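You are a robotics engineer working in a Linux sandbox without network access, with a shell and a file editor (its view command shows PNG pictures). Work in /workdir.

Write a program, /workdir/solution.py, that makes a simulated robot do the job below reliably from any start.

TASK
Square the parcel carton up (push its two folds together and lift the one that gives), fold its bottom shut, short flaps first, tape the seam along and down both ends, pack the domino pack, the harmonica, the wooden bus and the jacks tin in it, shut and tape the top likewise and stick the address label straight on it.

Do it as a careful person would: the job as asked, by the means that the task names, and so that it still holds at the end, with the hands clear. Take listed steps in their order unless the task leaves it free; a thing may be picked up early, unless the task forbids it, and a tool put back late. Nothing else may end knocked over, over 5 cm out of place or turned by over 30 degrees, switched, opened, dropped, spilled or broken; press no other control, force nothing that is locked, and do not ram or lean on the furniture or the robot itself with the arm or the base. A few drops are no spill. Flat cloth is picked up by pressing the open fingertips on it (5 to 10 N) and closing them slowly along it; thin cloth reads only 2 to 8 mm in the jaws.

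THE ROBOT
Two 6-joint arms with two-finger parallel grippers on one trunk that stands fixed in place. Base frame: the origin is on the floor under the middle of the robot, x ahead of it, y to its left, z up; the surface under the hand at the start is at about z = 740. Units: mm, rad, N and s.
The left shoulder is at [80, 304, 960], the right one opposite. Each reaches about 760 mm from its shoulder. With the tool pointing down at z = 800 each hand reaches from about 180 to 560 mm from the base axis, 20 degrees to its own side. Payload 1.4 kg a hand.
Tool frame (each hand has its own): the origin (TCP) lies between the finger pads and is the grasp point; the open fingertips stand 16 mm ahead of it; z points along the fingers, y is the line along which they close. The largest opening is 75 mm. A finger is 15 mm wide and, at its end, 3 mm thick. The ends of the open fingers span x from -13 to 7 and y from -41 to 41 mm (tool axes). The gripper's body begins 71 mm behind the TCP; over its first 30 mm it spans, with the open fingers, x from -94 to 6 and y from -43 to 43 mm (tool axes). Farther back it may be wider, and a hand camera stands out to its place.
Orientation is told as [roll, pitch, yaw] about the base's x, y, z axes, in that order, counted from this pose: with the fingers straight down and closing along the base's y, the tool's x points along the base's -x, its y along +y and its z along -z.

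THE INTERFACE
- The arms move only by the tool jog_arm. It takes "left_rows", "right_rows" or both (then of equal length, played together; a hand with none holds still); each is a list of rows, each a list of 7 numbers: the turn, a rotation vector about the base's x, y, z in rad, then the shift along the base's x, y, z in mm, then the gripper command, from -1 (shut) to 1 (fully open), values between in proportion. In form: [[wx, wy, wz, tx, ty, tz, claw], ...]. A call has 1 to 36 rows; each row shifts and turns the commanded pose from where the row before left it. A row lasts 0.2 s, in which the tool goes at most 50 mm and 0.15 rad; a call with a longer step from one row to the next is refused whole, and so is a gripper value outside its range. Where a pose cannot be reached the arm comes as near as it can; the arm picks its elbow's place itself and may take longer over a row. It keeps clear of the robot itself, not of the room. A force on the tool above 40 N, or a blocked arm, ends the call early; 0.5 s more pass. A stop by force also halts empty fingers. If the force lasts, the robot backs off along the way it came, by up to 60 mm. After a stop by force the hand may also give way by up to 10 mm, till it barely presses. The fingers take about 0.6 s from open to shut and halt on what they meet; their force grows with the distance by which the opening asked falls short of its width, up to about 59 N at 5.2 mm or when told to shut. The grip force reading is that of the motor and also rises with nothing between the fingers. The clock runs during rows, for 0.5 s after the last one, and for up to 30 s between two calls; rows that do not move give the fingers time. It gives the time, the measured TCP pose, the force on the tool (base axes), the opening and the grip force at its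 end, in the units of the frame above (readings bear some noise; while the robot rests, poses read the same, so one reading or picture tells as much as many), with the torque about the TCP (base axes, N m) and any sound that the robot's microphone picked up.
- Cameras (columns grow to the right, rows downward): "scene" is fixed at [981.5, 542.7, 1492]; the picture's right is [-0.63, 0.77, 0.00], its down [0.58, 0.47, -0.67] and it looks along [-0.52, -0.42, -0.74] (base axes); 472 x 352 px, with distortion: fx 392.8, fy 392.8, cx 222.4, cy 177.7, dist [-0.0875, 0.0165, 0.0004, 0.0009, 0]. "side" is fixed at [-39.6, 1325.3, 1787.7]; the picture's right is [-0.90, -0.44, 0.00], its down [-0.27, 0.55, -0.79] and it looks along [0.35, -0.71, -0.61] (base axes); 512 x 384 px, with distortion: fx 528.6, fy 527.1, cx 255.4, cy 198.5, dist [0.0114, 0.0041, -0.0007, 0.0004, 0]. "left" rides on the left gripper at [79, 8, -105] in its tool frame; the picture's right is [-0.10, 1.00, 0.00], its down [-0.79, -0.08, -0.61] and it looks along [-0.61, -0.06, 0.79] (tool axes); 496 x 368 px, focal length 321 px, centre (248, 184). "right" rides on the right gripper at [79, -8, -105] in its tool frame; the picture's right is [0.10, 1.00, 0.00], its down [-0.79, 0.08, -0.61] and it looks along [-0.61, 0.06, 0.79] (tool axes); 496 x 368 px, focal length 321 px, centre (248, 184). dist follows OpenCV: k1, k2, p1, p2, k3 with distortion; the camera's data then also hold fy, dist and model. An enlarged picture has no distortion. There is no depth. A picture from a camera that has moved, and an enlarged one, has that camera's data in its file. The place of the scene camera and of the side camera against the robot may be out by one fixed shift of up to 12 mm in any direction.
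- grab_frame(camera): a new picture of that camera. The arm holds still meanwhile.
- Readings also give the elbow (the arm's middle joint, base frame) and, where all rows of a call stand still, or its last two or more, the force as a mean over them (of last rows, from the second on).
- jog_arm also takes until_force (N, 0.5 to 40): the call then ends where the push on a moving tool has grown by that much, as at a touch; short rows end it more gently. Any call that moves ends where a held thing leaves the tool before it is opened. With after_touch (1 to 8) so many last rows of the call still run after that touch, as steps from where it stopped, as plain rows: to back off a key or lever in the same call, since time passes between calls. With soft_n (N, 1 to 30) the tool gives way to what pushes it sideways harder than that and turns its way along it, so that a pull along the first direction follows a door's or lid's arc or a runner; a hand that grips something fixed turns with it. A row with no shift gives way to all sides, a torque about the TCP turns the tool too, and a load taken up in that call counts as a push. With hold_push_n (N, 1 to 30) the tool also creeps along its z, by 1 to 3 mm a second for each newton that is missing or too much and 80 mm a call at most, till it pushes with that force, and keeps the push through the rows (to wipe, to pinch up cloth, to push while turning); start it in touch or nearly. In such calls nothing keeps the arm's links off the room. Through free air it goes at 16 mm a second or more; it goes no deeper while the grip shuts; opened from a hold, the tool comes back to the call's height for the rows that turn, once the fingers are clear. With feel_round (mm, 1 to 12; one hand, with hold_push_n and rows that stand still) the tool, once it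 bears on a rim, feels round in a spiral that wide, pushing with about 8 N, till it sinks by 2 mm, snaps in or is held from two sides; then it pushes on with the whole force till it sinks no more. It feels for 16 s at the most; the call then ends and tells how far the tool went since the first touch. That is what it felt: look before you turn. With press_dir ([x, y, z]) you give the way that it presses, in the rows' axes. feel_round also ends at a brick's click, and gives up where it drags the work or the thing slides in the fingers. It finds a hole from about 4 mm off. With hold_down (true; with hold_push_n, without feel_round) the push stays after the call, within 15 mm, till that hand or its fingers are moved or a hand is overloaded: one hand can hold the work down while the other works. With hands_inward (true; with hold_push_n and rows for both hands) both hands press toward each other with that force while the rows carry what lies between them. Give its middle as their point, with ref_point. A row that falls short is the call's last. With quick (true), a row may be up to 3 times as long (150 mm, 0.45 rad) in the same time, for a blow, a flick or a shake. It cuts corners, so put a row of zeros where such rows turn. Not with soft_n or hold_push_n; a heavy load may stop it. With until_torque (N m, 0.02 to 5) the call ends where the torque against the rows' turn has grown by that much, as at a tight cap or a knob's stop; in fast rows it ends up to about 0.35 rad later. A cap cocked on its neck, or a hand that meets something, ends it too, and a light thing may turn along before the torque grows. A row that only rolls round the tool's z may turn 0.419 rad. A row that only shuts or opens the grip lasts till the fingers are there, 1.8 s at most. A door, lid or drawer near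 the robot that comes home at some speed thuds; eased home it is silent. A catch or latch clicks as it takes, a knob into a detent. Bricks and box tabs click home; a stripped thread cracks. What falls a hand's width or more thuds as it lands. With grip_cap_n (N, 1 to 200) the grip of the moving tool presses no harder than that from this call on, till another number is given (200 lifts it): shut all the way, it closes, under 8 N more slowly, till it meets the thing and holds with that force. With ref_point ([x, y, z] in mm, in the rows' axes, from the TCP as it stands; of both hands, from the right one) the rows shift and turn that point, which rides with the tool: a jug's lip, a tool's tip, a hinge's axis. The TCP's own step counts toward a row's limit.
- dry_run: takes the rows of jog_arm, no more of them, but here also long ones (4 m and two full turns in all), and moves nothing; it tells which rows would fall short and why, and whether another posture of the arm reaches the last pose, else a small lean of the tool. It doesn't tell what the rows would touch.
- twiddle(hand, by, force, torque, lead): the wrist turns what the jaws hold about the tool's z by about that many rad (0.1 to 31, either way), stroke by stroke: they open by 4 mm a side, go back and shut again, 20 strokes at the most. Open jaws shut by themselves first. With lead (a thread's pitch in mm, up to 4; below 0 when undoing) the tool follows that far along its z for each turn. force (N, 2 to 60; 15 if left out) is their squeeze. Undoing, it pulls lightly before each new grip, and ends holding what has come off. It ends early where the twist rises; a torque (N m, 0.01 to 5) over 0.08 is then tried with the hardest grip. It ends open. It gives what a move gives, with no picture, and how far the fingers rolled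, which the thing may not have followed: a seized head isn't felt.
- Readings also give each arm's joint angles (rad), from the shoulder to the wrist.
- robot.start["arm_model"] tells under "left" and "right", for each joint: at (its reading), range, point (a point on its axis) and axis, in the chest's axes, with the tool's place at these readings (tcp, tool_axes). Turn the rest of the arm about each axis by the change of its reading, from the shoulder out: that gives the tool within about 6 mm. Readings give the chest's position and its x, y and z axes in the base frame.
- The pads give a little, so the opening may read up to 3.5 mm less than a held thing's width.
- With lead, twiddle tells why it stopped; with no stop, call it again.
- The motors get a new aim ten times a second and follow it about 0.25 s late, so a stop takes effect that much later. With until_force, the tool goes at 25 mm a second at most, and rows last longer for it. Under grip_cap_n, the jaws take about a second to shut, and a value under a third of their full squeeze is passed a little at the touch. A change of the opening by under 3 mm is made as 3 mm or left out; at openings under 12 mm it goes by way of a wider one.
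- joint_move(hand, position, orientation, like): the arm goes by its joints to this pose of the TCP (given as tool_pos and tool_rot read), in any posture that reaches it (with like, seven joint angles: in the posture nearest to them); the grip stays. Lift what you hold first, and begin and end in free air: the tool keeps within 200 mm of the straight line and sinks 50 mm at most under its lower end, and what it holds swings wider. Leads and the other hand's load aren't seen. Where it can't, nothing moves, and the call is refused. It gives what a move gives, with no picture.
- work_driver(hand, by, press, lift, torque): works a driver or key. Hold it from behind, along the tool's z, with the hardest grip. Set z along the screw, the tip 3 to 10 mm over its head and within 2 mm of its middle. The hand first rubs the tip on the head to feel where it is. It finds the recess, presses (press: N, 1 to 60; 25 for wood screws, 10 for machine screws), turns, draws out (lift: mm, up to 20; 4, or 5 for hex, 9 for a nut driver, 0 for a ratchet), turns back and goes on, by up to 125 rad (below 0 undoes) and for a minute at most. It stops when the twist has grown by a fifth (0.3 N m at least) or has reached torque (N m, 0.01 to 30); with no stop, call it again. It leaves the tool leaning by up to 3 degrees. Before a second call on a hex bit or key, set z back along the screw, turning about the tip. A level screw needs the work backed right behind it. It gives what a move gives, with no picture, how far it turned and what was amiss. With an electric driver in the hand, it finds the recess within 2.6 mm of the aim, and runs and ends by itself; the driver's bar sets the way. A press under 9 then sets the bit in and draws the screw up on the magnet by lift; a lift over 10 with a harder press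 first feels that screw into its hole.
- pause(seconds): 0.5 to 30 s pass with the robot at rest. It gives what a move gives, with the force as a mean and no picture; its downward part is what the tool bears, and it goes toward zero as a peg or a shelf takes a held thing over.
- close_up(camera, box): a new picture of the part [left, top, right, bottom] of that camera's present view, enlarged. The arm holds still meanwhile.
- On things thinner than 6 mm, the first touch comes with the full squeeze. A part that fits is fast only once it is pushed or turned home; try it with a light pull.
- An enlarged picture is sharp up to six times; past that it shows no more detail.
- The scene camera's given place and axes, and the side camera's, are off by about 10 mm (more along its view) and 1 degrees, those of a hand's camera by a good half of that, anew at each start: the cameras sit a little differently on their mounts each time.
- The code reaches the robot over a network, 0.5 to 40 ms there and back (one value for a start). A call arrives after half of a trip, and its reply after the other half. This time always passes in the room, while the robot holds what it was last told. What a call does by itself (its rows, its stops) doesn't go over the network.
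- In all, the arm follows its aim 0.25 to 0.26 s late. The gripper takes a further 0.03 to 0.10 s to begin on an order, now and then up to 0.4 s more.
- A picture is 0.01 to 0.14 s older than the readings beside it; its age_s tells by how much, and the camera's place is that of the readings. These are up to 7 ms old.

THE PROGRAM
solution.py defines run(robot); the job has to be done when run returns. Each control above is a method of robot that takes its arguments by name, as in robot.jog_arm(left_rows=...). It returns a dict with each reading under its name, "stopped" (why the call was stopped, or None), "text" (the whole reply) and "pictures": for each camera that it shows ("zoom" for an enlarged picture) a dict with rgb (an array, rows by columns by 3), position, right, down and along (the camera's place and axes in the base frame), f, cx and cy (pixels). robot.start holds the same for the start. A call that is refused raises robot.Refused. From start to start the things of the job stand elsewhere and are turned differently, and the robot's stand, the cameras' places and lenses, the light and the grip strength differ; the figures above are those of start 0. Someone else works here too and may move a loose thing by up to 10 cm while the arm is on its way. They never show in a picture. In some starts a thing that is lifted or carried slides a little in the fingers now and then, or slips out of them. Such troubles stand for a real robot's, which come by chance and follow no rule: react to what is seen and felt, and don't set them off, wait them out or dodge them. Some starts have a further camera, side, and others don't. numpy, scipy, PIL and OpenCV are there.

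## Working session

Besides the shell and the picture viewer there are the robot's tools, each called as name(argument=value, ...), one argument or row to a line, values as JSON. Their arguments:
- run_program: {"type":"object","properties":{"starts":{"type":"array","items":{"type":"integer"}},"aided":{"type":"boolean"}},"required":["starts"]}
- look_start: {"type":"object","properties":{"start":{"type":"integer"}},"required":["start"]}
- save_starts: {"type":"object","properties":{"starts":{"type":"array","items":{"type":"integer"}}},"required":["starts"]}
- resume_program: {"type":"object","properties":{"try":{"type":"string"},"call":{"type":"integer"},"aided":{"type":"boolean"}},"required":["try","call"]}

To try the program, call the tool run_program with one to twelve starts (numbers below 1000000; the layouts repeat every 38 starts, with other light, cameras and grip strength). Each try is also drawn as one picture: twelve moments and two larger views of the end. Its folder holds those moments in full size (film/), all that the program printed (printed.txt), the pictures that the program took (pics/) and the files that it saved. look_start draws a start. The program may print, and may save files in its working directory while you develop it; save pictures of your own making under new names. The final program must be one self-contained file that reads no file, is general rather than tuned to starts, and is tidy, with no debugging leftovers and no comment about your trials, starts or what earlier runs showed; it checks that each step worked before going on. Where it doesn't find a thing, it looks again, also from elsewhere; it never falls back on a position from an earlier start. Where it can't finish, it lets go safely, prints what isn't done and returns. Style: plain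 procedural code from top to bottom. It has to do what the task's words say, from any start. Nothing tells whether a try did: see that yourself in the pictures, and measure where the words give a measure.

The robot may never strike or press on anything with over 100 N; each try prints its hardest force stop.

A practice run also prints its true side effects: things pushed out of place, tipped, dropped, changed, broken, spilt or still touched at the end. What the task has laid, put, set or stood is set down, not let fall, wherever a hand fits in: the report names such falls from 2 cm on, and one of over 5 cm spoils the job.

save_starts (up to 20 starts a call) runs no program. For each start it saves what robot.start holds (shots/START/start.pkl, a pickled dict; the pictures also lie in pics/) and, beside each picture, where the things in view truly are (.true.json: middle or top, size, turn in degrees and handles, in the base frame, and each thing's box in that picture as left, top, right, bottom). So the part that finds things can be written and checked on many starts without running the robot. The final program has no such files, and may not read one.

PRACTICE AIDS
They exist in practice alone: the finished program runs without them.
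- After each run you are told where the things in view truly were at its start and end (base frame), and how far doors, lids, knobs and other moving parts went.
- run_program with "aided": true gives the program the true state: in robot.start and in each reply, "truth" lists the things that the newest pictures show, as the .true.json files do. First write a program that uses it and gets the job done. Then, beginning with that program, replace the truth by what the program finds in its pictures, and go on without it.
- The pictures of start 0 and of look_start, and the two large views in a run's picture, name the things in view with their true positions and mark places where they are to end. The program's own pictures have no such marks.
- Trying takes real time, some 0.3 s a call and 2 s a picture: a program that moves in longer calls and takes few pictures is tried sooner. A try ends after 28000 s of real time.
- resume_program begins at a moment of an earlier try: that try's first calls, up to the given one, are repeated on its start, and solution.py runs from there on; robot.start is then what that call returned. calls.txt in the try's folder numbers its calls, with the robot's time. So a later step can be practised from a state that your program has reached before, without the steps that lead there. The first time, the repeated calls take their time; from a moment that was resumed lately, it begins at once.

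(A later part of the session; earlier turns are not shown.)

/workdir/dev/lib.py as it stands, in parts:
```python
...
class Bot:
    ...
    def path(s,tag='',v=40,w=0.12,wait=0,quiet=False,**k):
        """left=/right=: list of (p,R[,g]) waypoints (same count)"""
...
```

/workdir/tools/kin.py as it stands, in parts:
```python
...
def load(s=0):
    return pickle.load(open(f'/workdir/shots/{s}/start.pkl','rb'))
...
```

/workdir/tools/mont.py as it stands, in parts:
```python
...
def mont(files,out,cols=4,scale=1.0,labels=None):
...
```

```bash
cd /workdir; cat src/p5_carton.py
```

```text
# ---------------------------------------------------------------- the carton
# A carton is told by its stance and eight figures: x, y, yaw, the angle between its walls, and the
# folds of the two short and the two long flaps at the end that is worked on.

SQUARE, FLAT_SHEAR = np.pi / 2, 0.035
HALF_LONG, HALF_SHORT = (LONG + CARD) / 2, (SHORT + CARD) / 2
HINGE_RISE = (SHORT_WALL / 2, SHORT_WALL / 2, LONG_WALL / 2, LONG_WALL / 2)
RIM = -LONG_WALL / 2 - FLAP
LOWER_FINGER = vec(0, -FULL_OPENING / 2, 16)


def carton_frame(stance, figures):
    """The carton's middle, its long way, the way across, and the way to the end that is worked on."""
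    x, y, yaw, shear = figures[:4]
    along = heading(yaw)
    if stance == "lying":
        return vec(x, y, BOARD_TOP + CARD / 2 + HALF_SHORT * np.sin(shear)), along, Z, cross(Z, along)
    height = LONG_WALL / 2 + (FLAP if stance == "on flaps" else CARD / 2)
    return vec(x, y, BOARD_TOP + height), along, cross(along, Z), Z


def walls(stance, figures):
    """Middle and outward direction of the two short and the two long walls."""
    middle, along, across, _ = carton_frame(stance, figures)
    sine, cosine = np.sin(figures[3]), np.cos(figures[3])
    return ([(middle + s * HALF_LONG * along, s * (along * sine + across * cosine)) for s in (1, -1)]
            + [(middle + s * HALF_SHORT * (across * sine - along * cosine), s * across) for s in (1, -1)])


def carton_solid(stance, figures):
    up, solid = carton_frame(stance, figures)[3], []
    other_end = SQUARE if stance == "on bottom" else 0
    for (middle, out), rise, length, fold in zip(walls(stance, figures), HINGE_RISE, (SHORT, SHORT, LONG, LONG), figures[4:]):
        edge = cross(up, out)
        solid.append((middle, axes(out, edge, up), vec(CARD / 2, length / 2 + CARD / 2, rise)))
        for way, angle in ((up, fold), (-up, other_end)):
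            flap, face = way * np.cos(angle) - out * np.sin(angle), out * np.cos(angle) + way * np.sin(angle)
            solid.append((middle + way * rise + flap * FLAP / 2, axes(face, edge, flap), vec(CARD, length - 6, FLAP) / 2))
    return solid


def expect_carton(stance=None, place=None, yaw=None, shear=None, short=None, long=None):
    """Note what a step should have made of the carton."""
    figures = state["carton"][1].copy()
    for part, value in ((slice(0, 2), place), (2, yaw), (3, shear), (slice(4, 6), short), (slice(6, 8), long)):
        if value is not None:
            figures[part] = value
    state["carton"] = stance or state["carton"][0], figures
    state["solids"]["carton"] = carton_solid(*state["carton"])


def doubt_carton():
    """Till it is seen again, keep clear of the carton both as it should be and as it was."""
    state["solids"]["carton"] = carton_solid(*state["carton"]) + carton_solid(*state["seen"])


def card_signal(view):
    """The view and its signal for card; as card and wood look alike, the part over the board counts most."""
    over_board = cv2.erode(silhouette(view, board_solid(*state["board"])), np.ones((7, 7)))
    view = dict(view, free=view["free"] * np.where(over_board, 1, 0.25).astype(np.float32))
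    card, other = ["card", "shaded card", "orange"], ["board", "white", "black", "steel"]
    return view, np.where(over_board, signal(view, card + ["wood"], other, ["gun"]), signal(view, card, other + ["wood"], ["gun"]))


def fit_carton(views, signals, stance, guess, spread, doubt):
    rough = fit_shape(views, signals, lambda f: carton_solid(stance, [*f, *guess[3:]]), guess[:3], doubt * vec(24, 24, 0.16), 10)[0]
    return stance, fit_shape(views, signals, lambda f: carton_solid(stance, f), vec(*rough, *guess[3:]), spread, 22)[0]


def see_carton(shear=0.0, short=0.0, long=0.0):
    """Measure the carton, which is as expected or still as last seen; the arguments tell how unsure its angles are."""
    guesses, views = [state["carton"], state["seen"]], []
    if guesses[0][0] == guesses[1][0] and (np.abs(guesses[0][1] - guesses[1][1]) < vec(30, 30, *[0.3] * 6)).all():
        guesses.pop()
    for toward, doubt in ((1.2, 1), (0.6, 4), (1.7, 6)):
        views += look({hand: carton_frame(*state["carton"])[0] + Z * 25 for hand in HANDS}, 450, toward)
        weighted, signals = zip(*map(card_signal, views))
        fits = [fit_carton(weighted, signals, *guess, vec(6, 6, 0.04, shear, short, short, long, long), doubt) for guess in guesses]
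        best = max(fits, key=lambda fit: covered(weighted, signals, carton_solid(*fit)))
        report("carton", views, best, likeness(weighted, signals, carton_solid(*best)))
        if likeness(weighted, signals, carton_solid(*best)) > 0.55:
            state["carton"] = state["seen"] = best
            state["views"] = views
            expect_carton()
            return best[1]
    raise RuntimeError("the carton is not where or how it should be")


def carton_place():
    return vec(*state["carton"][1][:2], wrap(state["carton"][1][2], np.pi))


def carton_gapes():
    """Whether the latest views look into the standing carton's dark inside."""
    x, y, yaw = carton_place()
    dark = [coloured(view, ["dark"]) * view["free"] for view in state["views"]]
    return likeness(state["views"], dark, [(vec(x, y, BOARD_TOP + LONG_WALL + FLAP), rot(Z * yaw), vec(100, 65, 0.1))]) > 0.3


def hinges(kind):
    """Each hand's short or long flap of the standing carton: its hinge's middle, the way out, and its number."""
    numbers = (0, 1) if kind == "short" else (2, 3)
    sides = walls(*state["carton"])
    chosen = {hand: max(numbers, key=lambda k: SIDE[hand] * sides[k][1][1]) for hand in HANDS}
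    return {hand: (sides[k][0] + Z * HINGE_RISE[k], sides[k][1], k) for hand, k in chosen.items()}


def flap_face(hinge, fold):
    """The outward direction of a flap's outer face."""
    return hinge[1] * np.cos(fold) + Z * np.sin(fold)


def on_flap(hinge, fold, radius, gap):
    return hinge[0] + flap_face(hinge, fold + SQUARE) * radius + flap_face(hinge, fold) * gap


def leaning_in(hand, out, lean):
    """Turns a tool that points down so that it leans against a face that looks along `out`."""
    return rot(Z * (azimuth(SIDE[hand] * out) - SQUARE)) @ rot(X * -SIDE[hand] * lean)


def pointing(toward, tilt):
    """Fingers tilted from straight down toward an azimuth."""
    return rot(Z * toward) @ rot(Y * -tilt) @ DOWN


def both(pose_of, *steps):
    return {hand: [pose_of(hand, *step) for step in steps] for hand in HANDS}


def work_place(yaw):
    """Where (x, y, yaw) the carton is put so that the hands reach it and it stays clear of gun and feeder."""
    x, y, _ = state["board"]
    return vec(max(420, x - 92), np.clip(0, y - 70, y + 40 + 60 * np.cos(yaw)), yaw)


def press_down(goals, force, at=TIP):
    """Bring fingertips down on a surface at about these poses; returns by how much it lay higher."""
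    move({hand: [pose, pushing(hand, pose, -force * Z, at)] for hand, pose in goals.items()}, 4, wait=1)
    return {hand: (tool_pose(hand)[0] + tool_pose(hand)[1] @ at - p - R @ at)[2] for hand, (p, R) in goals.items()}


def note_flat(flat):
    state["carton"] = state["seen"] = "lying", raised_tube(flat, FLAT_SHEAR)
    state["solids"]["carton"] = flat_solid(*flat)


def flat_place():
    """Where (x, y, yaw) the lying carton is, or would be if it were folded flat."""
    x, y, yaw, shear = state["carton"][1][:4]
    return vec(*(vec(x, y) - heading(yaw)[:2] * SHORT / 2 * (1 - np.cos(shear))), yaw - SQUARE)


def see_flat():
    """Measure the flat carton."""
    flat, views = flat_place(), []
    for toward, doubt in ((1.0, 1), (0.4, 4)):
        views += look({hand: vec(*flat[:2], BOARD_TOP) + Y * 60 * SIDE[hand] for hand in HANDS}, 360, toward, 1.2)
        weighted, signals = zip(*map(card_signal, views))
        found = fit_shape(weighted, signals, lambda f: flat_solid(*f), flat, vec(25, 25, 0.1) * doubt, 10)[0]
        found, quality = fit_shape(weighted, signals, lambda f: flat_solid(*f), found, vec(4, 4, 0.02), 10)
        report("flat", views, found, quality)
        if quality > 0.8:
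            note_flat(found)
            return found
    raise RuntimeError("the flat carton is not to be seen")


def slide_flat(goal):
    """Slide the flat carton to the goal (x, y, yaw) under two fingertips."""
    start = flat_place()

    def pose(hand, share, force=0, height=0):
        x, y, yaw = start + (goal - start) * share
        spot = vec(x, y, BOARD_TOP + 11 + height) + rot(Z * yaw) @ vec(-10, 120 * SIDE[hand], 0)
        return pushing(hand, within_reach(hand, placing(spot, pointing(-0.4 * SIDE[hand], 0.15)), 0.25), -force * Z)

    travel({hand: pose(hand, 0, height=45) for hand in HANDS}, opening=0)
    move(both(pose, (0,), (0, 6)), 6, wait=1)
    held = {hand: tip_place(hand) - pose(hand, 0)[0] for hand in HANDS}
    move(both(pose, *[(share, 6) for share in (0.25, 0.5, 0.75, 1)]), 10)
    for _ in range(2):
        lags = {hand: level(pose(hand, 1)[0] + held[hand] - tip_place(hand)) for hand in HANDS}
        play({hand: [(state["aim"][hand][0] + lags[hand], state["aim"][hand][1], 0)] for hand in HANDS}, 8, 0.12)
    move({hand: [within_reach(hand, raised(tool_pose(hand), by), margin) for by, margin in ((3, 0), (50, 0.1))] for hand in HANDS}, 15)
    note_flat(goal)


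def pin_pose(flat, forward, height):
    """The left fingertip at the free rim of the flat carton's lower layer."""
    Q = rot(Z * flat[2])
    return placing(vec(*flat[:2], BOARD_TOP) + Q @ vec(RIM + forward, 65, height), Q @ rot(Y * -0.65) @ rot(Z * -SQUARE) @ DOWN)


def shovel_pose(flat, inward, height, angle=0.0):
    """One open finger of the right hand at the fold that gives."""
    Q, lean, pitch = rot(Z * flat[2]), np.interp(angle, (0, 0.4), (0.58, 1)), np.interp(angle, (1.4, 1.75), (-0.45, 0.15))
    spot = vec(*flat[:2], BOARD_TOP) + Q @ vec(RIM + 30, inward - (LONG + SHORT) / 2, height)
    return placing(spot, Q @ rot(X * lean) @ rot(Y * pitch) @ DOWN, LOWER_FINGER)


def raised_tube(flat, shear):
    middle = flat[:2] + heading(flat[2] + SQUARE)[:2] * SHORT / 2 * (1 - np.cos(shear))
    return vec(*middle, flat[2] + SQUARE, shear, 0, 0, 0, 0)


def room_to_raise(flat):
    """The free room round both hands and the carton while its fold is raised."""
    boxes = obstacles(("table", "carton"))
    tube = as_balls(flat_solid(*flat) + carton_solid("lying", raised_tube(flat, np.radians(124))), (np.zeros(3), np.eye(3)))
    return min(room_for("left", pin_pose(flat, -12, 0), boxes, 0), distances(tube[:, :3], boxes).min(),
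               room_for("right", shovel_pose(flat, -8, 0), boxes, FULL_OPENING),
               room_for("right", shovel_pose(flat, 28, 55, 0.4), boxes, FULL_OPENING), 100 * (0.32 - abs(flat[2] + 0.08)))


def lift_fold():
    """Hold the lower layer down by its free rim, and raise the fold that gives well past upright."""
    flat, radius, finger = flat_place(), 147, LOWER_FINGER
    Q = rot(Z * flat[2])

    def pin(forward, height):
        return pin_pose(flat, forward, height)

    def shovel(inward, height):
        return shovel_pose(flat, inward, height)

    def lifting(angle):
        r = radius - 17 * min(angle, 0.7) - np.interp(angle, (1.2, 1.6), (0, 5))
        force = Q @ (1.5 * (angle < 1.5) * vec(0, np.cos(angle), -np.sin(angle)) + vec(0, np.sin(angle), np.cos(angle)))
        return pushing("right", shovel_pose(flat, 14 + radius - r * np.cos(angle), 1.5 + r * np.sin(angle), angle), force, finger)

    state["opening"].update(left=0, right=FULL_OPENING)
    travel({"left": pin(-12, 35), "right": shovel(-8, 35)})
    pin_floor = press_down({"left": pin(-12, 0)}, 4)["left"]
    shovel_floor = 4 + press_down({"right": shovel(-8, 4)}, 2.5, finger)["right"]
    settle({"left": pin(-12, pin_floor + 6.5)}, 6)
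    move({"left": [pin(8, pin_floor + 6.5), pin(8, pin_floor + 2)]}, 5)
    move({"left": [pushing("left", tool_pose("left"), Q @ vec(3, 0, -15))]}, 10)
    move({"right": [shovel(-8, shovel_floor + 1), shovel(14, shovel_floor + 1)]}, 5)
    sweep = [lifting(angle) for angle in np.radians([*range(10, 121, 10), 124])]
    move({"right": sweep}, 12)
    command("pause", seconds=8)
    move({"right": sweep[-2:5:-1]}, 12)
    shift("right", Q @ vec(0, -50, 10), 15)
    shift("right", Q @ vec(0, -40, 70))
    p, R = tool_pose("left")
    move({"left": [(p + Q @ vec(-4, 0, 15), R), (p + Q @ vec(-30, 0, 100), R), (p + Q @ vec(-35, 30, 190), R)]}, 25)
    state["carton"] = "lying", raised_tube(flat, 1.25)
    expect_carton()


def stand_up():
    """Take the lying tube by its upper long flap and stand it on its other end."""
    stance, figures = state["carton"]
    shear, yaw, goal, last_yaw = figures[3], figures[2] - SQUARE, work_place(SQUARE)[:2], -0.25
    hinge = walls(stance, figures)[2][0] - heading(yaw) * LONG_WALL / 2

    def holding(hinge, yaw, slope, free):
        frame = rot(Z * yaw) @ rot(Y * slope)
        fingers = vec(np.cos(0.7), np.sin(0.7), 0)
        return hinge - frame @ vec(free, 10, 0), frame @ axes(cross(-Z, fingers), -Z, fingers)

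    def tipped(angle, lift):
        tall, deep = SHORT + CARD, LONG_WALL + FLAP
        out = tall * np.sin(angle) - deep * np.cos(angle) - HALF_SHORT
        height = (tall * np.sin(shear) + CARD / 2) * np.cos(angle) + deep * np.sin(angle) + lift
        return holding(vec(*goal, BOARD_TOP) + rot(Z * last_yaw) @ vec(out, -HALF_SHORT * np.cos(shear), height),
                       last_yaw, min(angle + 0.15, SQUARE), 60)

    p, R = holding(hinge, yaw, 0.6, 52)
    ahead, left = heading(yaw), heading(yaw + SQUARE)
    p = vec(*p[:2], hinge[2] + 6) - 6 * ahead
    park("left")
    travel({"right": (p - 50 * ahead - 40 * left + 50 * Z, R)}, opening=56)
    move({"right": [(p - 35 * ahead - 20 * left, R), (p, R)]}, 25)
    move({"right": [(p + Z * 5, R, 37), (p + Z * 15, R, 19), (p + Z * 35, R, 0), (p + Z * 60, R),
                    (p + Z * 90 - 10 * ahead, R)]}, wait=1, grip_cap_n=200)
    if jaw_width("right") > 1:
        move({"right": [tipped(*step) for step in ((0.75, 15), (0.95, 12), (1.15, 2), (1.3, -1), (1.45, -3), (1.57, -5))]},
             25, 0.1, wait=1)
        expect_carton("on flaps", goal, last_yaw + SQUARE)
    grip(["right"], 45)
    p, R = tool_pose("right")
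    move({"right": [within_reach("right", (p - 55 * R[:, 2], R))]})


def true_up(beyond, back):
    """Hold the standing tube by its short flaps, shear it beyond square so that its creases set, and bring it back."""
    stance, (x, y, yaw, shear) = state["carton"][0], state["carton"][1][:4]
    yaw, goal = wrap(yaw - SQUARE, np.pi) + SQUARE, work_place(SQUARE)[:2]
    rim = carton_frame(*state["carton"])[0][2] + SHORT_WALL / 2 + FLAP

    def pose(hand, place, yaw, shear, height):
        spot = vec(*place, rim + height) + SIDE[hand] * HALF_LONG * heading(yaw)
        return within_reach(hand, (spot, pointing(yaw + shear - np.pi, 0.55)), 0.03)

    travel({hand: pose(hand, (x, y), yaw, shear, 40) for hand in HANDS}, opening=45)
    move(both(pose, ((x, y), yaw, shear, -15)), 20)
    grip(HANDS, 0, 5, grip_cap_n=200)
    if min(map(jaw_width, HANDS)) > 1:
        move(both(pose, *[(goal, 1.36 - 0.3 * (a - SQUARE), a, -13) for a in np.linspace(SQUARE, beyond, 4)]), 15, 0.08)
        command("pause", seconds=8)
        move(both(pose, *[(goal, SQUARE - 0.55 * (a - SQUARE), a, -14) for a in np.linspace(beyond, back, 4)]), 15, 0.08)
        expect_carton(stance, goal, SQUARE, SQUARE)
    grip(HANDS, 45, 5)
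    move({hand: [within_reach(hand, raised(tool_pose(hand), 55))] for hand in HANDS})


def turn_carton(place):
    """Slide and turn the standing carton, held by an upright long flap with the right hand."""
    goal, last_yaw = place[:2], place[2]
    middle, yaw = carton_frame(*state["carton"])[0], wrap(state["carton"][1][2] - 0.8, np.pi) + 0.8

    def pose(share, back=0, lift=0):
        along = heading(yaw + (last_yaw - yaw) * share)
        spot = middle + vec(*(goal - middle[:2]) * share, LONG_WALL / 2 + 60 + lift) + HALF_SHORT * cross(along, Z)
        fingers = along * np.sin(0.7) - Z * np.cos(0.7)
        return within_reach("right", (spot - back * fingers, axes(cross(cross(Z, along), fingers), cross(Z, along), fingers)), 0.03)

    park("left")
    travel({"right": pose(0, 60, 15)}, opening=42)
    move({"right": [pose(0)]}, 25)
    grip(["right"], 0, grip_cap_n=200)
    if jaw_width("right") > 1:
        move({"right": [pose(share, lift=1) for share in np.linspace(0, 1, 6)]}, 20, 0.1)
        expect_carton(place=goal, yaw=last_yaw)
    grip(["right"], 42)
    p, R = tool_pose("right")
    move({"right": [within_reach("right", (p - 60 * R[:, 2], R))]})


def fold_short_flaps(farthest):
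    """Fold both short flaps at once, so far past flat that they spring back no higher than flat."""
    hinge = hinges("short")

    def pose(hand, degrees, force=0, radius=52, gap=0):
        fold, face = np.radians(degrees), flap_face(hinge[hand], np.radians(degrees))
        lean = np.interp(degrees, (0, 45, 90, 120, 150), (1.05, 0.9, 0.72, 0.6, 0.42))
        R = (rot(face * -SIDE[hand] * 0.3 * max(0, 1 - degrees / 60)) @ leaning_in(hand, hinge[hand][1], lean)
             @ rot(Z * -SIDE[hand] * SQUARE) @ DOWN)
        at = vec(np.interp(degrees, (55, 85), (-5, 6)), 0, 16)
        touching = placing(on_flap(hinge[hand], fold, radius, gap + CARD / 2), R, at)
        return within_reach(hand, touching) if gap else pushing(hand, touching, -force * face, at)

    travel({hand: pose(hand, 0, gap=30) for hand in HANDS}, opening=48)
    move(both(pose, *[(a, min(a / 4, 5)) for a in (5, *range(15, farthest - 5, 15), farthest)]), 10)
    command("pause", seconds=6)
    move(both(pose, (135,), (120,), (100,), (80,), (60,), (10, 0, 95, 20)), 15)
    expect_carton(shear=SQUARE, short=SQUARE)


def fold_long_flap(hand):
    """Crease one long flap while the other hand braces the opposite wall."""
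    hinge, other = hinges("long"), OTHER[hand]

    def pose(hand, degrees, radius, gap, lean):
        R = leaning_in(hand, hinge[hand][1], lean) @ rot(Y * -0.24) @ DOWN
        return within_reach(hand, placing(on_flap(hinge[hand], np.radians(degrees), radius, gap + 2.5), R))

    def folding(degrees, gap=0):
        lean = np.interp(degrees, (0, 20, 45, 90), (1.35, 1.25, 0.9, 0.55))
        return pose(hand, degrees, np.interp(degrees, (10, 50), (46, 52)), gap, lean)

    def bracing(gap):
        return pose(other, 0, -9, gap, 1.25)

    clear = {each: pose(each, 0, 85, 30, 0.95) for each in HANDS}
    travel(clear, opening=0)
    settle({hand: folding(0, 25), other: bracing(25)}, 30)
    move({hand: [folding(0, 3)], other: [bracing(-3)]}, 10)
    move({hand: [folding(a, -3) for a in (10, 20, 35, 50, 70, 85, 97)]}, 10)
    command("pause", seconds=6)
    move({hand: [folding(70), folding(45), folding(20, 25), clear[hand]],
          other: [bracing(10), bracing(25), bracing(25), clear[other]]}, 15)
    state["carton"][1][4 + hinge[hand][2]] = 0.9
    expect_carton()


def on_long_wall(hand, point, yaw, gap=0, force=0):
    """The shut fingertips on their long wall of a standing carton, beside a point in its middle plane."""
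    out = SIDE[hand] * heading(yaw + SQUARE)
    R = leaning_in(hand, out, 0.78) @ rot(Y * -0.24) @ DOWN
    return pushing(hand, placing(point + out * (HALF_SHORT + CARD + gap), R), -force * out)


def slide_carton(goal):
    """Slide and turn the standing carton, held between the fingertips of both hands."""
    start, height = carton_place(), carton_frame(*state["carton"])[0][2] + 25

    def pose(hand, share, gap=0, force=0, lift=0):
        x, y, yaw = start + (goal - start) * share
        return on_long_wall(hand, vec(x, y, height + lift), yaw, gap, force)

    travel({hand: pose(hand, 0, 30, lift=25) for hand in HANDS}, opening=0)
    move(both(pose, (0, 20), (0, 3)), 15)
    move(both(pose, (0, 0, 5)), 4, wait=2)
    move(both(pose, (0.5, 0, 5), (1, 0, 5)), 6, wait=2)
    move(both(pose, (1,), (1, 10), (1, 30, 0, 25)), 6)
    expect_carton(place=goal[:2], yaw=state["carton"][1][2] + goal[2] - start[2])


def turn_over():
    """Lift the carton between two fingertips near one lower end, so that it swings round, and tip it on its bottom."""
    middle, yaw, goal = carton_frame(*state["carton"])[0], carton_place()[2], work_place(0)[:2]
    near = -heading(yaw)
    grasp, reach = middle + 30 * near - 58 * Z, vec(HALF_LONG + CARD / 2 + 30, LONG_WALL / 2 + CARD / 2 + 58)
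    edge = vec(*goal, BOARD_TOP) + near * (HALF_LONG + CARD / 2)

    def pose(hand, point, gap=0, force=0):
        return on_long_wall(hand, point, yaw, gap, force)

    def above_edge(angle, lift):
        return edge + (norm(reach) + lift) * (Z * np.cos(angle) - near * np.sin(angle))

    travel({hand: pose(hand, grasp + Z * 20, 30) for hand in HANDS}, opening=0)
    move(both(pose, (grasp, 20), (grasp, 3)), 15)
    move(both(pose, (grasp, 0, 5)), 4, wait=2)
    last, span = above_edge(np.arctan2(*reach), -2), norm(tip_place("left") - tip_place("right"))
    for point in (vec(*grasp[:2], BOARD_TOP + norm(reach) + 15), above_edge(0.15, 15)):
        move(both(pose, (point, 0, 5)), 10, wait=3)
        if norm(tip_place("left") - tip_place("right")) < span - 8:
            print("The carton has slipped from the fingertips.")
            move(both(pose, (point + Z * 20, 30)), 15)
            expect_carton("on bottom", (point + grasp)[:2] / 2, short=0, long=0)
            return
    move(both(pose, *[(above_edge(angle, -2), 0, 5) for angle in (0.2, 0.45, 0.7)], (last, 0, 5)), 8, wait=1)
    move(both(pose, (last,)), 5)
    move(both(pose, (last, 30)), 15)
    expect_carton("on bottom", goal + 20 * near[:2], short=0, long=0)
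```

```bash
cd /workdir; cat src/p7_pack.py src/p8_label.py
```

```text
# ---------------------------------------------------------------- packing
# The things go side by side into the middle of the carton, clear of the sweep of its short flaps.
# Each has its hand, its place across the carton, that hand's lean, and the height that it stands on.

PACKING = {"harmonica": ("left", -47, -0.3, 0), "wooden bus": ("right", 40, 0.3, 0),
           "domino pack": ("left", -4, -0.05, 0), "jacks tin": ("left", -4, -0.1, 28)}
CARTON_FLOOR = BOARD_TOP + 2 * CARD
OFF_MIDDLE = 8          # the fingers stand so far beyond the carton's middle when the hand fits its opening
SPARE = 23              # by so much the fingers open wider than a thing
SPOTS = {"left": ((-80, 370), (-110, 170), (30, 440), (0, 240), (-60, 0), (-170, 450), (100, 100)),
         "right": ((20, -420), (120, -400), (-110, -420), (-60, -200), (-60, 0), (100, -100))}


def note_item(name, figures):
    state["items"][name], state["solids"][name] = figures, item_solid(name, *figures)


def find_items(hand, names, first=()):
    """Look down on one spot after another until these things are found."""
    views, missing = [], list(names)
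    for spot in [*first, *(state["board"][:2] + spot for spot in SPOTS[hand])]:
        views += look({hand: vec(*spot, BOARD_TOP)}, 360, 0, 1.3)
        for name in list(missing):
            found, quality = see_item(name, views)
            report(name, views, found, quality)
            if quality > max(0.53 - 0.03 * len(views), 0.38):
                note_item(name, found)
                missing.remove(name)
        if not missing:
            return
    raise RuntimeError("the " + " and the ".join(missing) + " cannot be found")


def item_grasp(name, figures, turn, lean, pitch):
    """The pose in which the fingers straddle a thing, a little off its middle unless it is round."""
    (middle, _, half), yaw, width = item_solid(name, *figures)[0], figures[2] + turn, ITEMS[name][0][1]
    height = max(middle[2] + half[2] - 14 - width / 2 * abs(lean), BOARD_TOP + 4 + (width + SPARE) / 2 * abs(lean))
    spot = vec(*middle[:2], height) + heading(yaw) * OFF_MIDDLE * (name != "jacks tin")
    return placing(spot, rot(Z * yaw) @ rot(X * lean) @ pointing(0, pitch))


def room_at_item(name, pose, boxes):
    hand, width = PACKING[name][0], ITEMS[name][0][1]
    return min(room_for(hand, raised(pose, 8), boxes, width + SPARE), room_for(hand, raised(pose, 8), boxes, width - 10),
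               room_for(hand, backed_off(pose, 60), boxes, width + SPARE))


def best_way(name, figures):
    """Turn, lean and pitch of the best grasp: one with room enough, and if possible upright."""
    boxes = obstacles([name])
    turns = np.arange(0, 2 * np.pi, np.pi / 8 if name == "jacks tin" else np.pi)
    _, width, height = ITEMS[name][0]
    leans = np.linspace(-1, 1, 5) * (height - 13) / (width + SPARE / 2)        # both fingers still bear on its sides
    ways = [(turn, lean, pitch) for turn in turns for lean in leans for pitch in (0, 0.25, -0.25, 0.5, 0.75)]

    def worth(way):
        room = room_at_item(name, item_grasp(name, figures, *way), boxes)
        return min(room, 12) + 4 * min(room - 4, 0) - 8 * abs(way[1]) - 28 * abs(way[2])

    return max(ways, key=worth)


def item_still_there(name):
    """Measure a thing anew from where its hand is, and seek it if it has gone."""
    hand, before = PACKING[name][0], state["items"][name]
    view = snapshot(hand)
    found, quality = see_item(name, [view], before)
    report(name, [view], found, quality)
    if quality < (0.1 if norm(found[:2] - before[:2]) < 8 else 0.4):
        move({hand: [within_reach(hand, backed_off(tool_pose(hand), 30))]})
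        find_items(hand, [name], [before[:2]])
        return False
    found[2] = before[2] + wrap(found[2] - before[2], np.pi) * (name != "jacks tin")
    note_item(name, found)
    return norm(found[:2] - before[:2]) < 15 and abs(found[2] - before[2]) < 0.2


def take_item(name):
    """Grasp a thing and lift it; returns the turn, lean and pitch of the grasp."""
    hand, width = PACKING[name][0], ITEMS[name][0][1]
    park(OTHER[hand])
    for _ in range(6):
        way = state["way"] = best_way(name, state["items"][name])
        p, R = item_grasp(name, state["items"][name], *way)
        hovers = within_reach(hand, (p + R @ vec(25, 0, -95), R)), backed_off((p, R), 60)
        hover = max(hovers, key=lambda pose: min(room_for(hand, pose, obstacles([name]), width + SPARE), 8))
        travel({hand: hover}, width + SPARE, skip=[name])
        if not item_still_there(name):
            continue
        grasp = item_grasp(name, state["items"][name], *way)
        move({hand: [within_reach(hand, backed_off(grasp, 80 if hover is hovers[0] else 60), 0.03)]}, 20)
        settle({hand: backed_off(grasp, 40)})
        if not item_still_there(name):
            continue
        grasp = item_grasp(name, state["items"][name], *way)
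        if not move({hand: [backed_off(grasp, 28), grasp]}, 12, until_force=12):
            grip([hand], 0, 7, grip_cap_n=18)
            if 0.55 * width < jaw_width(hand) < width + 6:
                state["held"] = (state["solids"][name][0][0] - grasp[0]) @ grasp[1] * vec(1, 0, 1), DOWN @ rot(Y * way[2])
                pick_up(hand, name, grasp)
                move({hand: [backed_off(grasp, 60)]}, 20)
                return way
            grip([hand], width + SPARE)
        move({hand: [backed_off(grasp, 60)]})
    raise RuntimeError(f"the {name} cannot be taken")


def setting_down(name, held, spot, R):
    """The pose with rotation R that has a thing, held so in the tool's frame, over the spot and down at its height."""
    middle, turned = held
    return placing(spot + Z * (np.abs((R @ turned)[2]) @ ITEMS[name][0] / 2), R, middle)


def release(name, pose, gap):
    hand = PACKING[name][0]
    move({hand: [backed_off(pose, 45), pose]}, 12, wait=1)
    require(jaw_width(hand) > 10, f"the {name} has slipped from the fingers")
    grip([hand], min(jaw_width(hand) + gap, FULL_OPENING))
    let_go(hand)


def set_aside(name):
    """Lay the held thing on a free part of its hand's side of the board, where it can be taken upright."""
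    hand, (x, y, _), boxes = PACKING[name][0], state["board"], obstacles()
    others = obstacles(["table"])

    def laying(place):
        return setting_down(name, state["held"], vec(*place[:2], BOARD_TOP + 1.5), item_grasp(name, place, 0, *state["way"][1:])[1])

    def worth(place):
        balls = as_balls(item_solid(name, *place), (np.zeros(3), np.eye(3)))
        room = min((distances(balls[:, :3], others) - balls[:, 3]).min() / 2, SIDE[hand] * (balls[:, 1] - y).min() - 215,
                   room_at_item(name, item_grasp(name, place, 0, 0, 0), boxes))
        return min(room, room_at_item(name, laying(place), boxes)) if room > 0 else room

    place = max((vec(x + ahead, y + SIDE[hand] * aside, yaw) for ahead in range(-135, 136, 30)
                 for aside in range(240, 421, 30) for yaw in np.arange(-2, 2.1, 0.5)),
                key=lambda place: min(worth(place), 15) - 0.01 * abs(place[0] - 380))
    travel({hand: backed_off(laying(place), 60)})
    settle({hand: backed_off(laying(place), 45)})
    release(name, laying(place), 20)
    note_item(name, place)
    move({hand: [backed_off(laying(place), 45)]}, 20)


def in_carton(name, place, held):
    """The pose that has the held thing in its place in the carton, as nearly as the hand fits the opening."""
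    _, across, lean, height = PACKING[name]
    Q, along = rot(Z * place[2]), np.clip(0, *(OFF_MIDDLE - held[0][0] + vec(-4, 4)))
    return setting_down(name, held, vec(*place[:2], CARTON_FLOOR + height + 2) + Q @ vec(along, across, 0), Q @ rot(X * lean) @ DOWN)


def reach_to_pack(place):
    """The least margin to the joints' limits on the way into a carton that stands at this place."""
    return min(motor_joints(PACKING[name][0], backed_off(in_carton(name, place, (vec(OFF_MIDDLE, 0, 15), DOWN)), by))[1]
               for name in PACKING for by in (0, 45))


def packing_place():
    x, y, _ = state["board"]
    return max((vec(max(375, x - 128) + ahead, y + aside, yaw) for ahead in (0, 15, 30) for aside in range(-110, 101, 15)
                for yaw in np.arange(-0.2, 0.31, 0.1)), key=reach_to_pack)


def put_in(name):
    """Lower the held thing into the open carton and let go of it."""
    hand, place = PACKING[name][0], carton_place()
    pose = in_carton(name, place, state["held"])
    above = within_reach(hand, backed_off(pose, 205 - PACKING[name][3]))
    entering = within_reach(hand, backed_off(pose, 105 - PACKING[name][3]), 0.05)
    travel({hand: above})
    settle({hand: entering}, 25)
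    release(name, pose, 8)
    del state["items"][name]
    move({hand: [backed_off(pose, 45), entering, above]}, 22)


# ---------------------------------------------------------------- the label

# The pinch on the corner that overhangs the feeder: the fingertips' place and turn on the label,
# the tool's axes in the label's frame, and the tilt that keeps the hand off the lid.
PINCH, PINCH_AXES, PINCH_TILT = vec(-35, 14, 0), pointing(-0.8, SQUARE) @ rot(Z * -SQUARE), rot(Y * 0.33) @ rot(X * 0.22)
PINCH_BACK = -unit(level((PINCH_TILT @ PINCH_AXES)[:, 2]))
LABEL_ON_LID = vec(0, 29, 0)
LABEL_LAG = 0.025                       # the turn that the label loses as the fingers draw out


def note_label(figures):
    state["label"], state["solids"]["label"] = figures, label_solid(*figures)
    state["solids"]["feeder"] = feeder_solid(*(figures[:2] + 33 * heading(figures[2])[:2]), figures[2])


def at_label(middle, yaw, offset=(0, 0, 0), pinch=PINCH):
    Q = rot(Z * yaw)
    return placing(middle + Q @ (vec(*pinch[:2], 1) + offset), Q @ rot(Z * pinch[2]) @ PINCH_TILT @ PINCH_AXES)


def pinched_label(pose, pinch):
    """The label as a solid, hanging flat from the fingers."""
    Q = pose[1] @ PINCH_AXES.T @ rot(Z * -pinch[2])
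    return [(pose[0] + pose[1] @ TIP - Q @ vec(*pinch[:2], 0), Q, LABEL / 2)]


def sheet_signal(view, sheet):
    """1 on all that has the very colour of this sheet, its print included, and -1 elsewhere."""
    colours = log_colours(view)
    own = np.median(colours[silhouette(view, sheet) * view["free"] > 0.9], 0)
    alike = (np.abs(colours - own) < vec(0.035, 0.035, 0.09)).all(2).astype(np.float32)
    for operation, size in ((cv2.MORPH_OPEN, 3), (cv2.MORPH_CLOSE, 13)):
        alike = cv2.morphologyEx(alike, operation, np.ones((size, size)))
    return (2 * alike - 1) * view["free"]


def label_in_fingers():
    """Let the label hang between the other hand's camera and the board, and measure how it is held."""
    travel({"left": placing(vec(390, max(state["board"][1] + 130, 70), 975), pointing(0, 0.2))}, speed=25)
    pose, state["pinch"] = tool_pose("left"), PINCH
    expected = pinched_label(pose, PINCH)
    views = look({"right": expected[0][0]}, 300, 1.3, 0.85)
    signals = [sheet_signal(views[0], expected)]
    found, quality = fit_shape(views, signals, lambda f: pinched_label(pose, f), PINCH, vec(5, 5, 0.1))
    white = likeness(views, [signal(views[0], ["white"])], pinched_label(pose, found))
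    report("hanging label", views, vec(*found, likeness(views, signals, expected), white), quality)
    if white > 0.5 and quality > likeness(views, signals, expected) + 0.03:
        state["pinch"] = found
    return white > 0.5


def label_on_feeder():
    for toward in (0.3, 0.9):
        views = look({"left": vec(*state["label"][:2], BOARD_TOP + FEEDER[2])}, 280, toward, 1.3)
        found, quality = see_label(views)
        report("label", views, found, quality)
        if quality > 0.6 and norm(found[:2] - state["label"][:2]) < 120:
            note_label(found)
            return True
    return False


def take_label():
    """Pinch the label's free end and peel it off the feeder."""
    require(label_on_feeder(), "the label is not on its feeder")
    middle, yaw = vec(*state["label"][:2], BOARD_TOP + FEEDER[2]), state["label"][2]
    travel({"left": at_label(middle, yaw, 45 * PINCH_BACK)}, 30)
    settle({"left": at_label(middle, yaw, 35 * PINCH_BACK)})
    move({"left": [at_label(middle, yaw)]}, 12)
    grip(["left"], 0, 5, grip_cap_n=200)
    state["solids"]["label"] = [(middle - Z * 15, rot(Z * yaw), vec(50, 38, 20))]
    pick_up("left", "label", at_label(middle, yaw))
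    move({"left": [at_label(middle, yaw, offset) for offset in ((-8, 0, 12), (-28, 0, 40), (-50, 0, 90))]}, 8)
    if not label_in_fingers() and label_on_feeder():
        let_go("left")
        raise RuntimeError("the label has stayed on its feeder")


def put_label_back():
    middle, yaw = vec(*state["label"][:2], BOARD_TOP + FEEDER[2]), state["label"][2]
    travel({"left": at_label(middle, yaw, (0, 0, 80))}, speed=25)
    move({"left": [at_label(middle, yaw, (0, 0, 3))]}, 8)
    grip(["left"], 30)
    let_go("left")
    move({"left": [at_label(middle, yaw, 60 * PINCH_BACK)]}, 12)


def lid_spot():
    """Where the label's middle belongs on the shut carton, and the yaw of the seam."""
    middle, yaw = carton_frame(*state["carton"])[0], carton_place()[2]
    return middle + rot(Z * yaw) @ LABEL_ON_LID + Z * (LONG_WALL + CARD) / 2, yaw


def dabbing(middle, yaw, ahead, aside, height, force=0):
    pose = placing(middle + rot(Z * yaw) @ vec(ahead, aside, height), pointing(0.7, 0.6), FINGER_EDGE)
    return pushing("right", pose, -force * Z, FINGER_EDGE)


def lay_label():
    """Lay the label on the lid, far end first, and hold it there while the fingers draw out from under it."""
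    middle, yaw = lid_spot()

    def laying(height, drawn=0):
        offset = vec(85 - np.sqrt(85 ** 2 - min(height, 60) ** 2), 0, height - 1) + drawn * PINCH_BACK
        return at_label(middle, yaw + LABEL_LAG, offset, state["pinch"])

    park("right")
    travel({"left": laying(95)}, speed=25)
    settle({"left": laying(75)}, 10)
    move({"left": [laying(height) for height in (60, 50, 40, 30, 20, 12)]}, 4)
    let_go("left")
    state["label laid"] = True
    travel({"right": dabbing(middle, yaw, 32, -15, 40)}, 0)
    move({"right": [dabbing(middle, yaw, 32, -15, 6)]}, 12)
    move({"right": [dabbing(middle, yaw, 32, -15, 0, 5)]}, 4, wait=1)
    grip(["left"], 11)
    move({"left": [laying(12, 20), raised(laying(12, 45), 15)]}, 6)
    move({"left": [raised(laying(12, 70), 60)]})
    move({"right": [dabbing(middle, yaw, 32, -15, 25)]}, 10)
    park("left")


def see_laid_label():
    """The middle and yaw of the label on the lid."""
    middle, yaw = lid_spot()
    views = []
    for toward in (0.3, 1.2):
        views += look({hand: middle for hand in HANDS}, 330, toward, 1.2)
        signals = [signal(view, ["white"], ["card", "shaded card", "tape", "board"]) for view in views]
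        found, quality = fit_shape(views, signals, lambda f: label_solid(*f, middle[2] + 2), vec(*middle[:2], yaw), vec(12, 12, 0.1))
        report("label", views, found, quality)
        if quality > 0.5:
            return vec(*found[:2], middle[2]), found[2]
    raise RuntimeError("the label is not on the lid")


def press_label(middle, yaw):
    park("left")
    travel({"right": dabbing(middle, yaw, 38, 0, 25)}, 0)
    for ahead in (38, 12, -14, -40):
        move({"right": [dabbing(middle, yaw, ahead, aside, *step) for aside in (0, -27, 27)
                        for step in ((15,), (3,), (0, 4), (3,), (15,))]}, 8)
    move({"right": [dabbing(middle, yaw, -40, 27, 60)]})
```

```bash
cd /workdir; cmp solution.py runs/114_start161/solution.py && echo same; grep -nE "report\(|open\(|truth|pickle|imread|imwrite|\bdbg\b|sys\.|os\.|trial [0-9]|start [0-9]|run [0-9]|TODO|XXX" solution.py; echo ---; grep -n "#" solution.py | grep -v -- "-----" | cut -c1-190; echo ---; python3 - <<'E'
import ast
t=ast.parse(open('/workdir/solution.py').read())
for f in [n for n in t.body if isinstance(n,ast.FunctionDef)]:
    st={n.id for n in ast.walk(f) if isinstance(n,ast.Name) and isinstance(n.ctx,ast.Store)}|{a.arg for a in ast.walk(f) if isinstance(a,ast.arg)}
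    ld={n.id for n in ast.walk(f) if isinstance(n,ast.Name) and isinstance(n.ctx,ast.Load)}
    u=st-ld-{'_'}
    if u: print(f.name,u)
print([ast.unparse(n) for n in ast.walk(t) if isinstance(n,(ast.Import,ast.ImportFrom))])
E
grep -h "slipped\|Could not" runs/114_start*/printed.txt | sort | uniq -c
```

```text
same
---
119:SERVO_STIFFNESS = vec(250, 220, 220, 11, 12, 9.5)           # N m per rad
120:LINK_GIVE = np.radians([0, 0.05, 0.07, 0.4, 0.4, 0.4])      # rad per N m, unseen by the motors
238:                 (-24, -41, 14), (-36, -53, 19), (-48, -72, 25), (-57, -94, 25))     # z, least x, thickness
240:               (vec(-20, 0, 1300), np.eye(3), vec(30, 30, 450))])           # plate, column and mast
242:UPWARD = vec(0, -0.25, -0.55, 0.6, 0, 0)                     # a change of joint angles that lifts the hand
243:HAND_HULL = vec([-38, 0, -71, 85], [-17, 0, 18, 45], [88, 0, -122, 25])     # what the robot keeps off its trunk
678:LONG, SHORT = 220, 150                  # the carton's inner sizes
686:CARD_GLOW = 0.7                         # pixels by which blur spreads the brighter side of an edge
790:# Ranges of log(red / green), log(blue / green) and log brightness, counted from the carton's colour.
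801:# The things to pack: their size, the colours of their upper part, and that part's size.
986:# A carton is told by its stance and eight figures: x, y, yaw, the angle between its walls, and the
987:# folds of the two short and the two long flaps at the end that is worked on.
1416:GUN_GRASP = vec(-48, -17.5, -4)         # the tool's place in the gun's frame
1421:FAR_TWIST = -0.2                        # keeps the gun's side plate off the far end wall
1422:LEAST_TILT = 0.33                       # of the fingers against the gun, for taping
1615:    state["heard"] = []         # half way down a wall the tape also parts where it meets the other seam's strip
1617:    for above in (0, 8):        # a flap may stand a little proud, so the roller comes down well past its edge
1629:    for beyond in (0, 7):       # the soft wrist lets the roller lag, so it is led well past the edge before it sinks
1677:# The things go side by side into the middle of the carton, clear of the sweep of its short flaps.
1678:# Each has its hand, its place across the carton, that hand's lean, and the height that it stands on.
1683:OFF_MIDDLE = 8          # the fingers stand so far beyond the carton's middle when the hand fits its opening
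1684:SPARE = 23              # by so much the fingers open wider than a thing
1727:    leans = np.linspace(-1, 1, 5) * (height - 13) / (width + SPARE / 2)        # both fingers still bear on its sides
1853:# The pinch on the corner that overhangs the feeder: the fingertips' place and turn on the label,
1854:# the tool's axes in the label's frame, and the tilt that keeps the hand off the lid.
1858:LABEL_LAG = 0.025                       # the turn that the label loses as the fingers draw out
2115:    if carton_gapes() != (state["carton"][0] == "on bottom"):        # both ways up it has the same outline
---
['import re', 'import cv2', 'import numpy as np']
      1 Could not pack the domino pack: stopped in row 4 (left hand): the held thing left the tool; the commanded pose is now the measured one
      2 Could not pack the harmonica: stopped in row 4 (left hand): the held thing left the tool; the commanded pose is now the measured one
      1 Could not raise the fold: the fold has not stayed up
      1 Could not tape the top: stopped in row 12 (right hand): the held thing left the tool; the commanded pose is now the measured one
      1 The carton has slipped from the fingertips.
      1 The domino pack has slipped from the fingers.
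      1 The gun has slipped from the fingers.
      2 The harmonica has slipped from the fingers.
```

```bash
cd /workdir; python3 - <<'E'
import sys,glob,json;sys.path.insert(0,'tools');import cv2;from mont import mont
d='runs/114_start153'
J=[(f,json.load(open(f))) for f in sorted(glob.glob(d+'/pics/*.json')) if 'left' in f or 'right' in f]
far=[i for i,(f,j) in enumerate(J) if i>20 and 'left' in f and -.55<j['along'][2]<-.1 and j['along'][1]<-.6 and j['position'][2]<1120 and 'left' in J[i+1][0] and J[i+1][1]['position'][0]<260]
single=[i for i in range(far[0]+2,far[-1]) if 'left' in J[i][0] and J[i][1]['position'][2]<1000]
i=max(single)+1
ims=[(255*(cv2.imread(J[k][0][:-4]+'png')/255.)**.7).astype('u1') for k in (i,i+1)]
mont(ims,'v/a.png',2,1,[J[k][0][-14:] for k in (i,i+1)])
E
```

```text
(no output)
```

View /workdir/v/a.png

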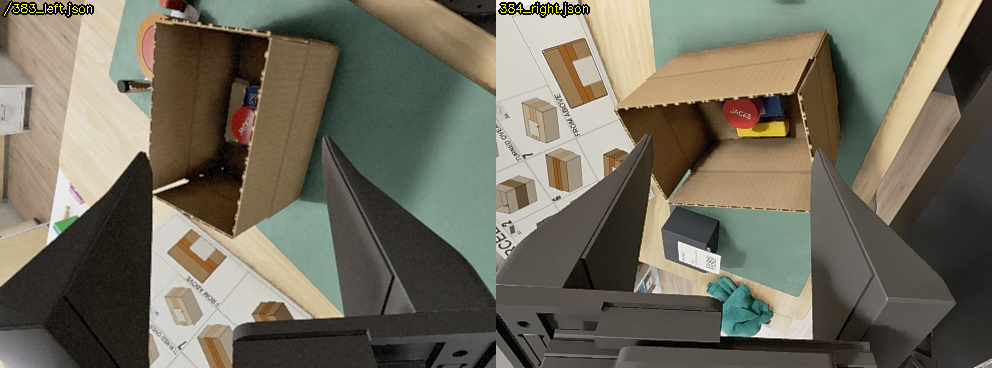

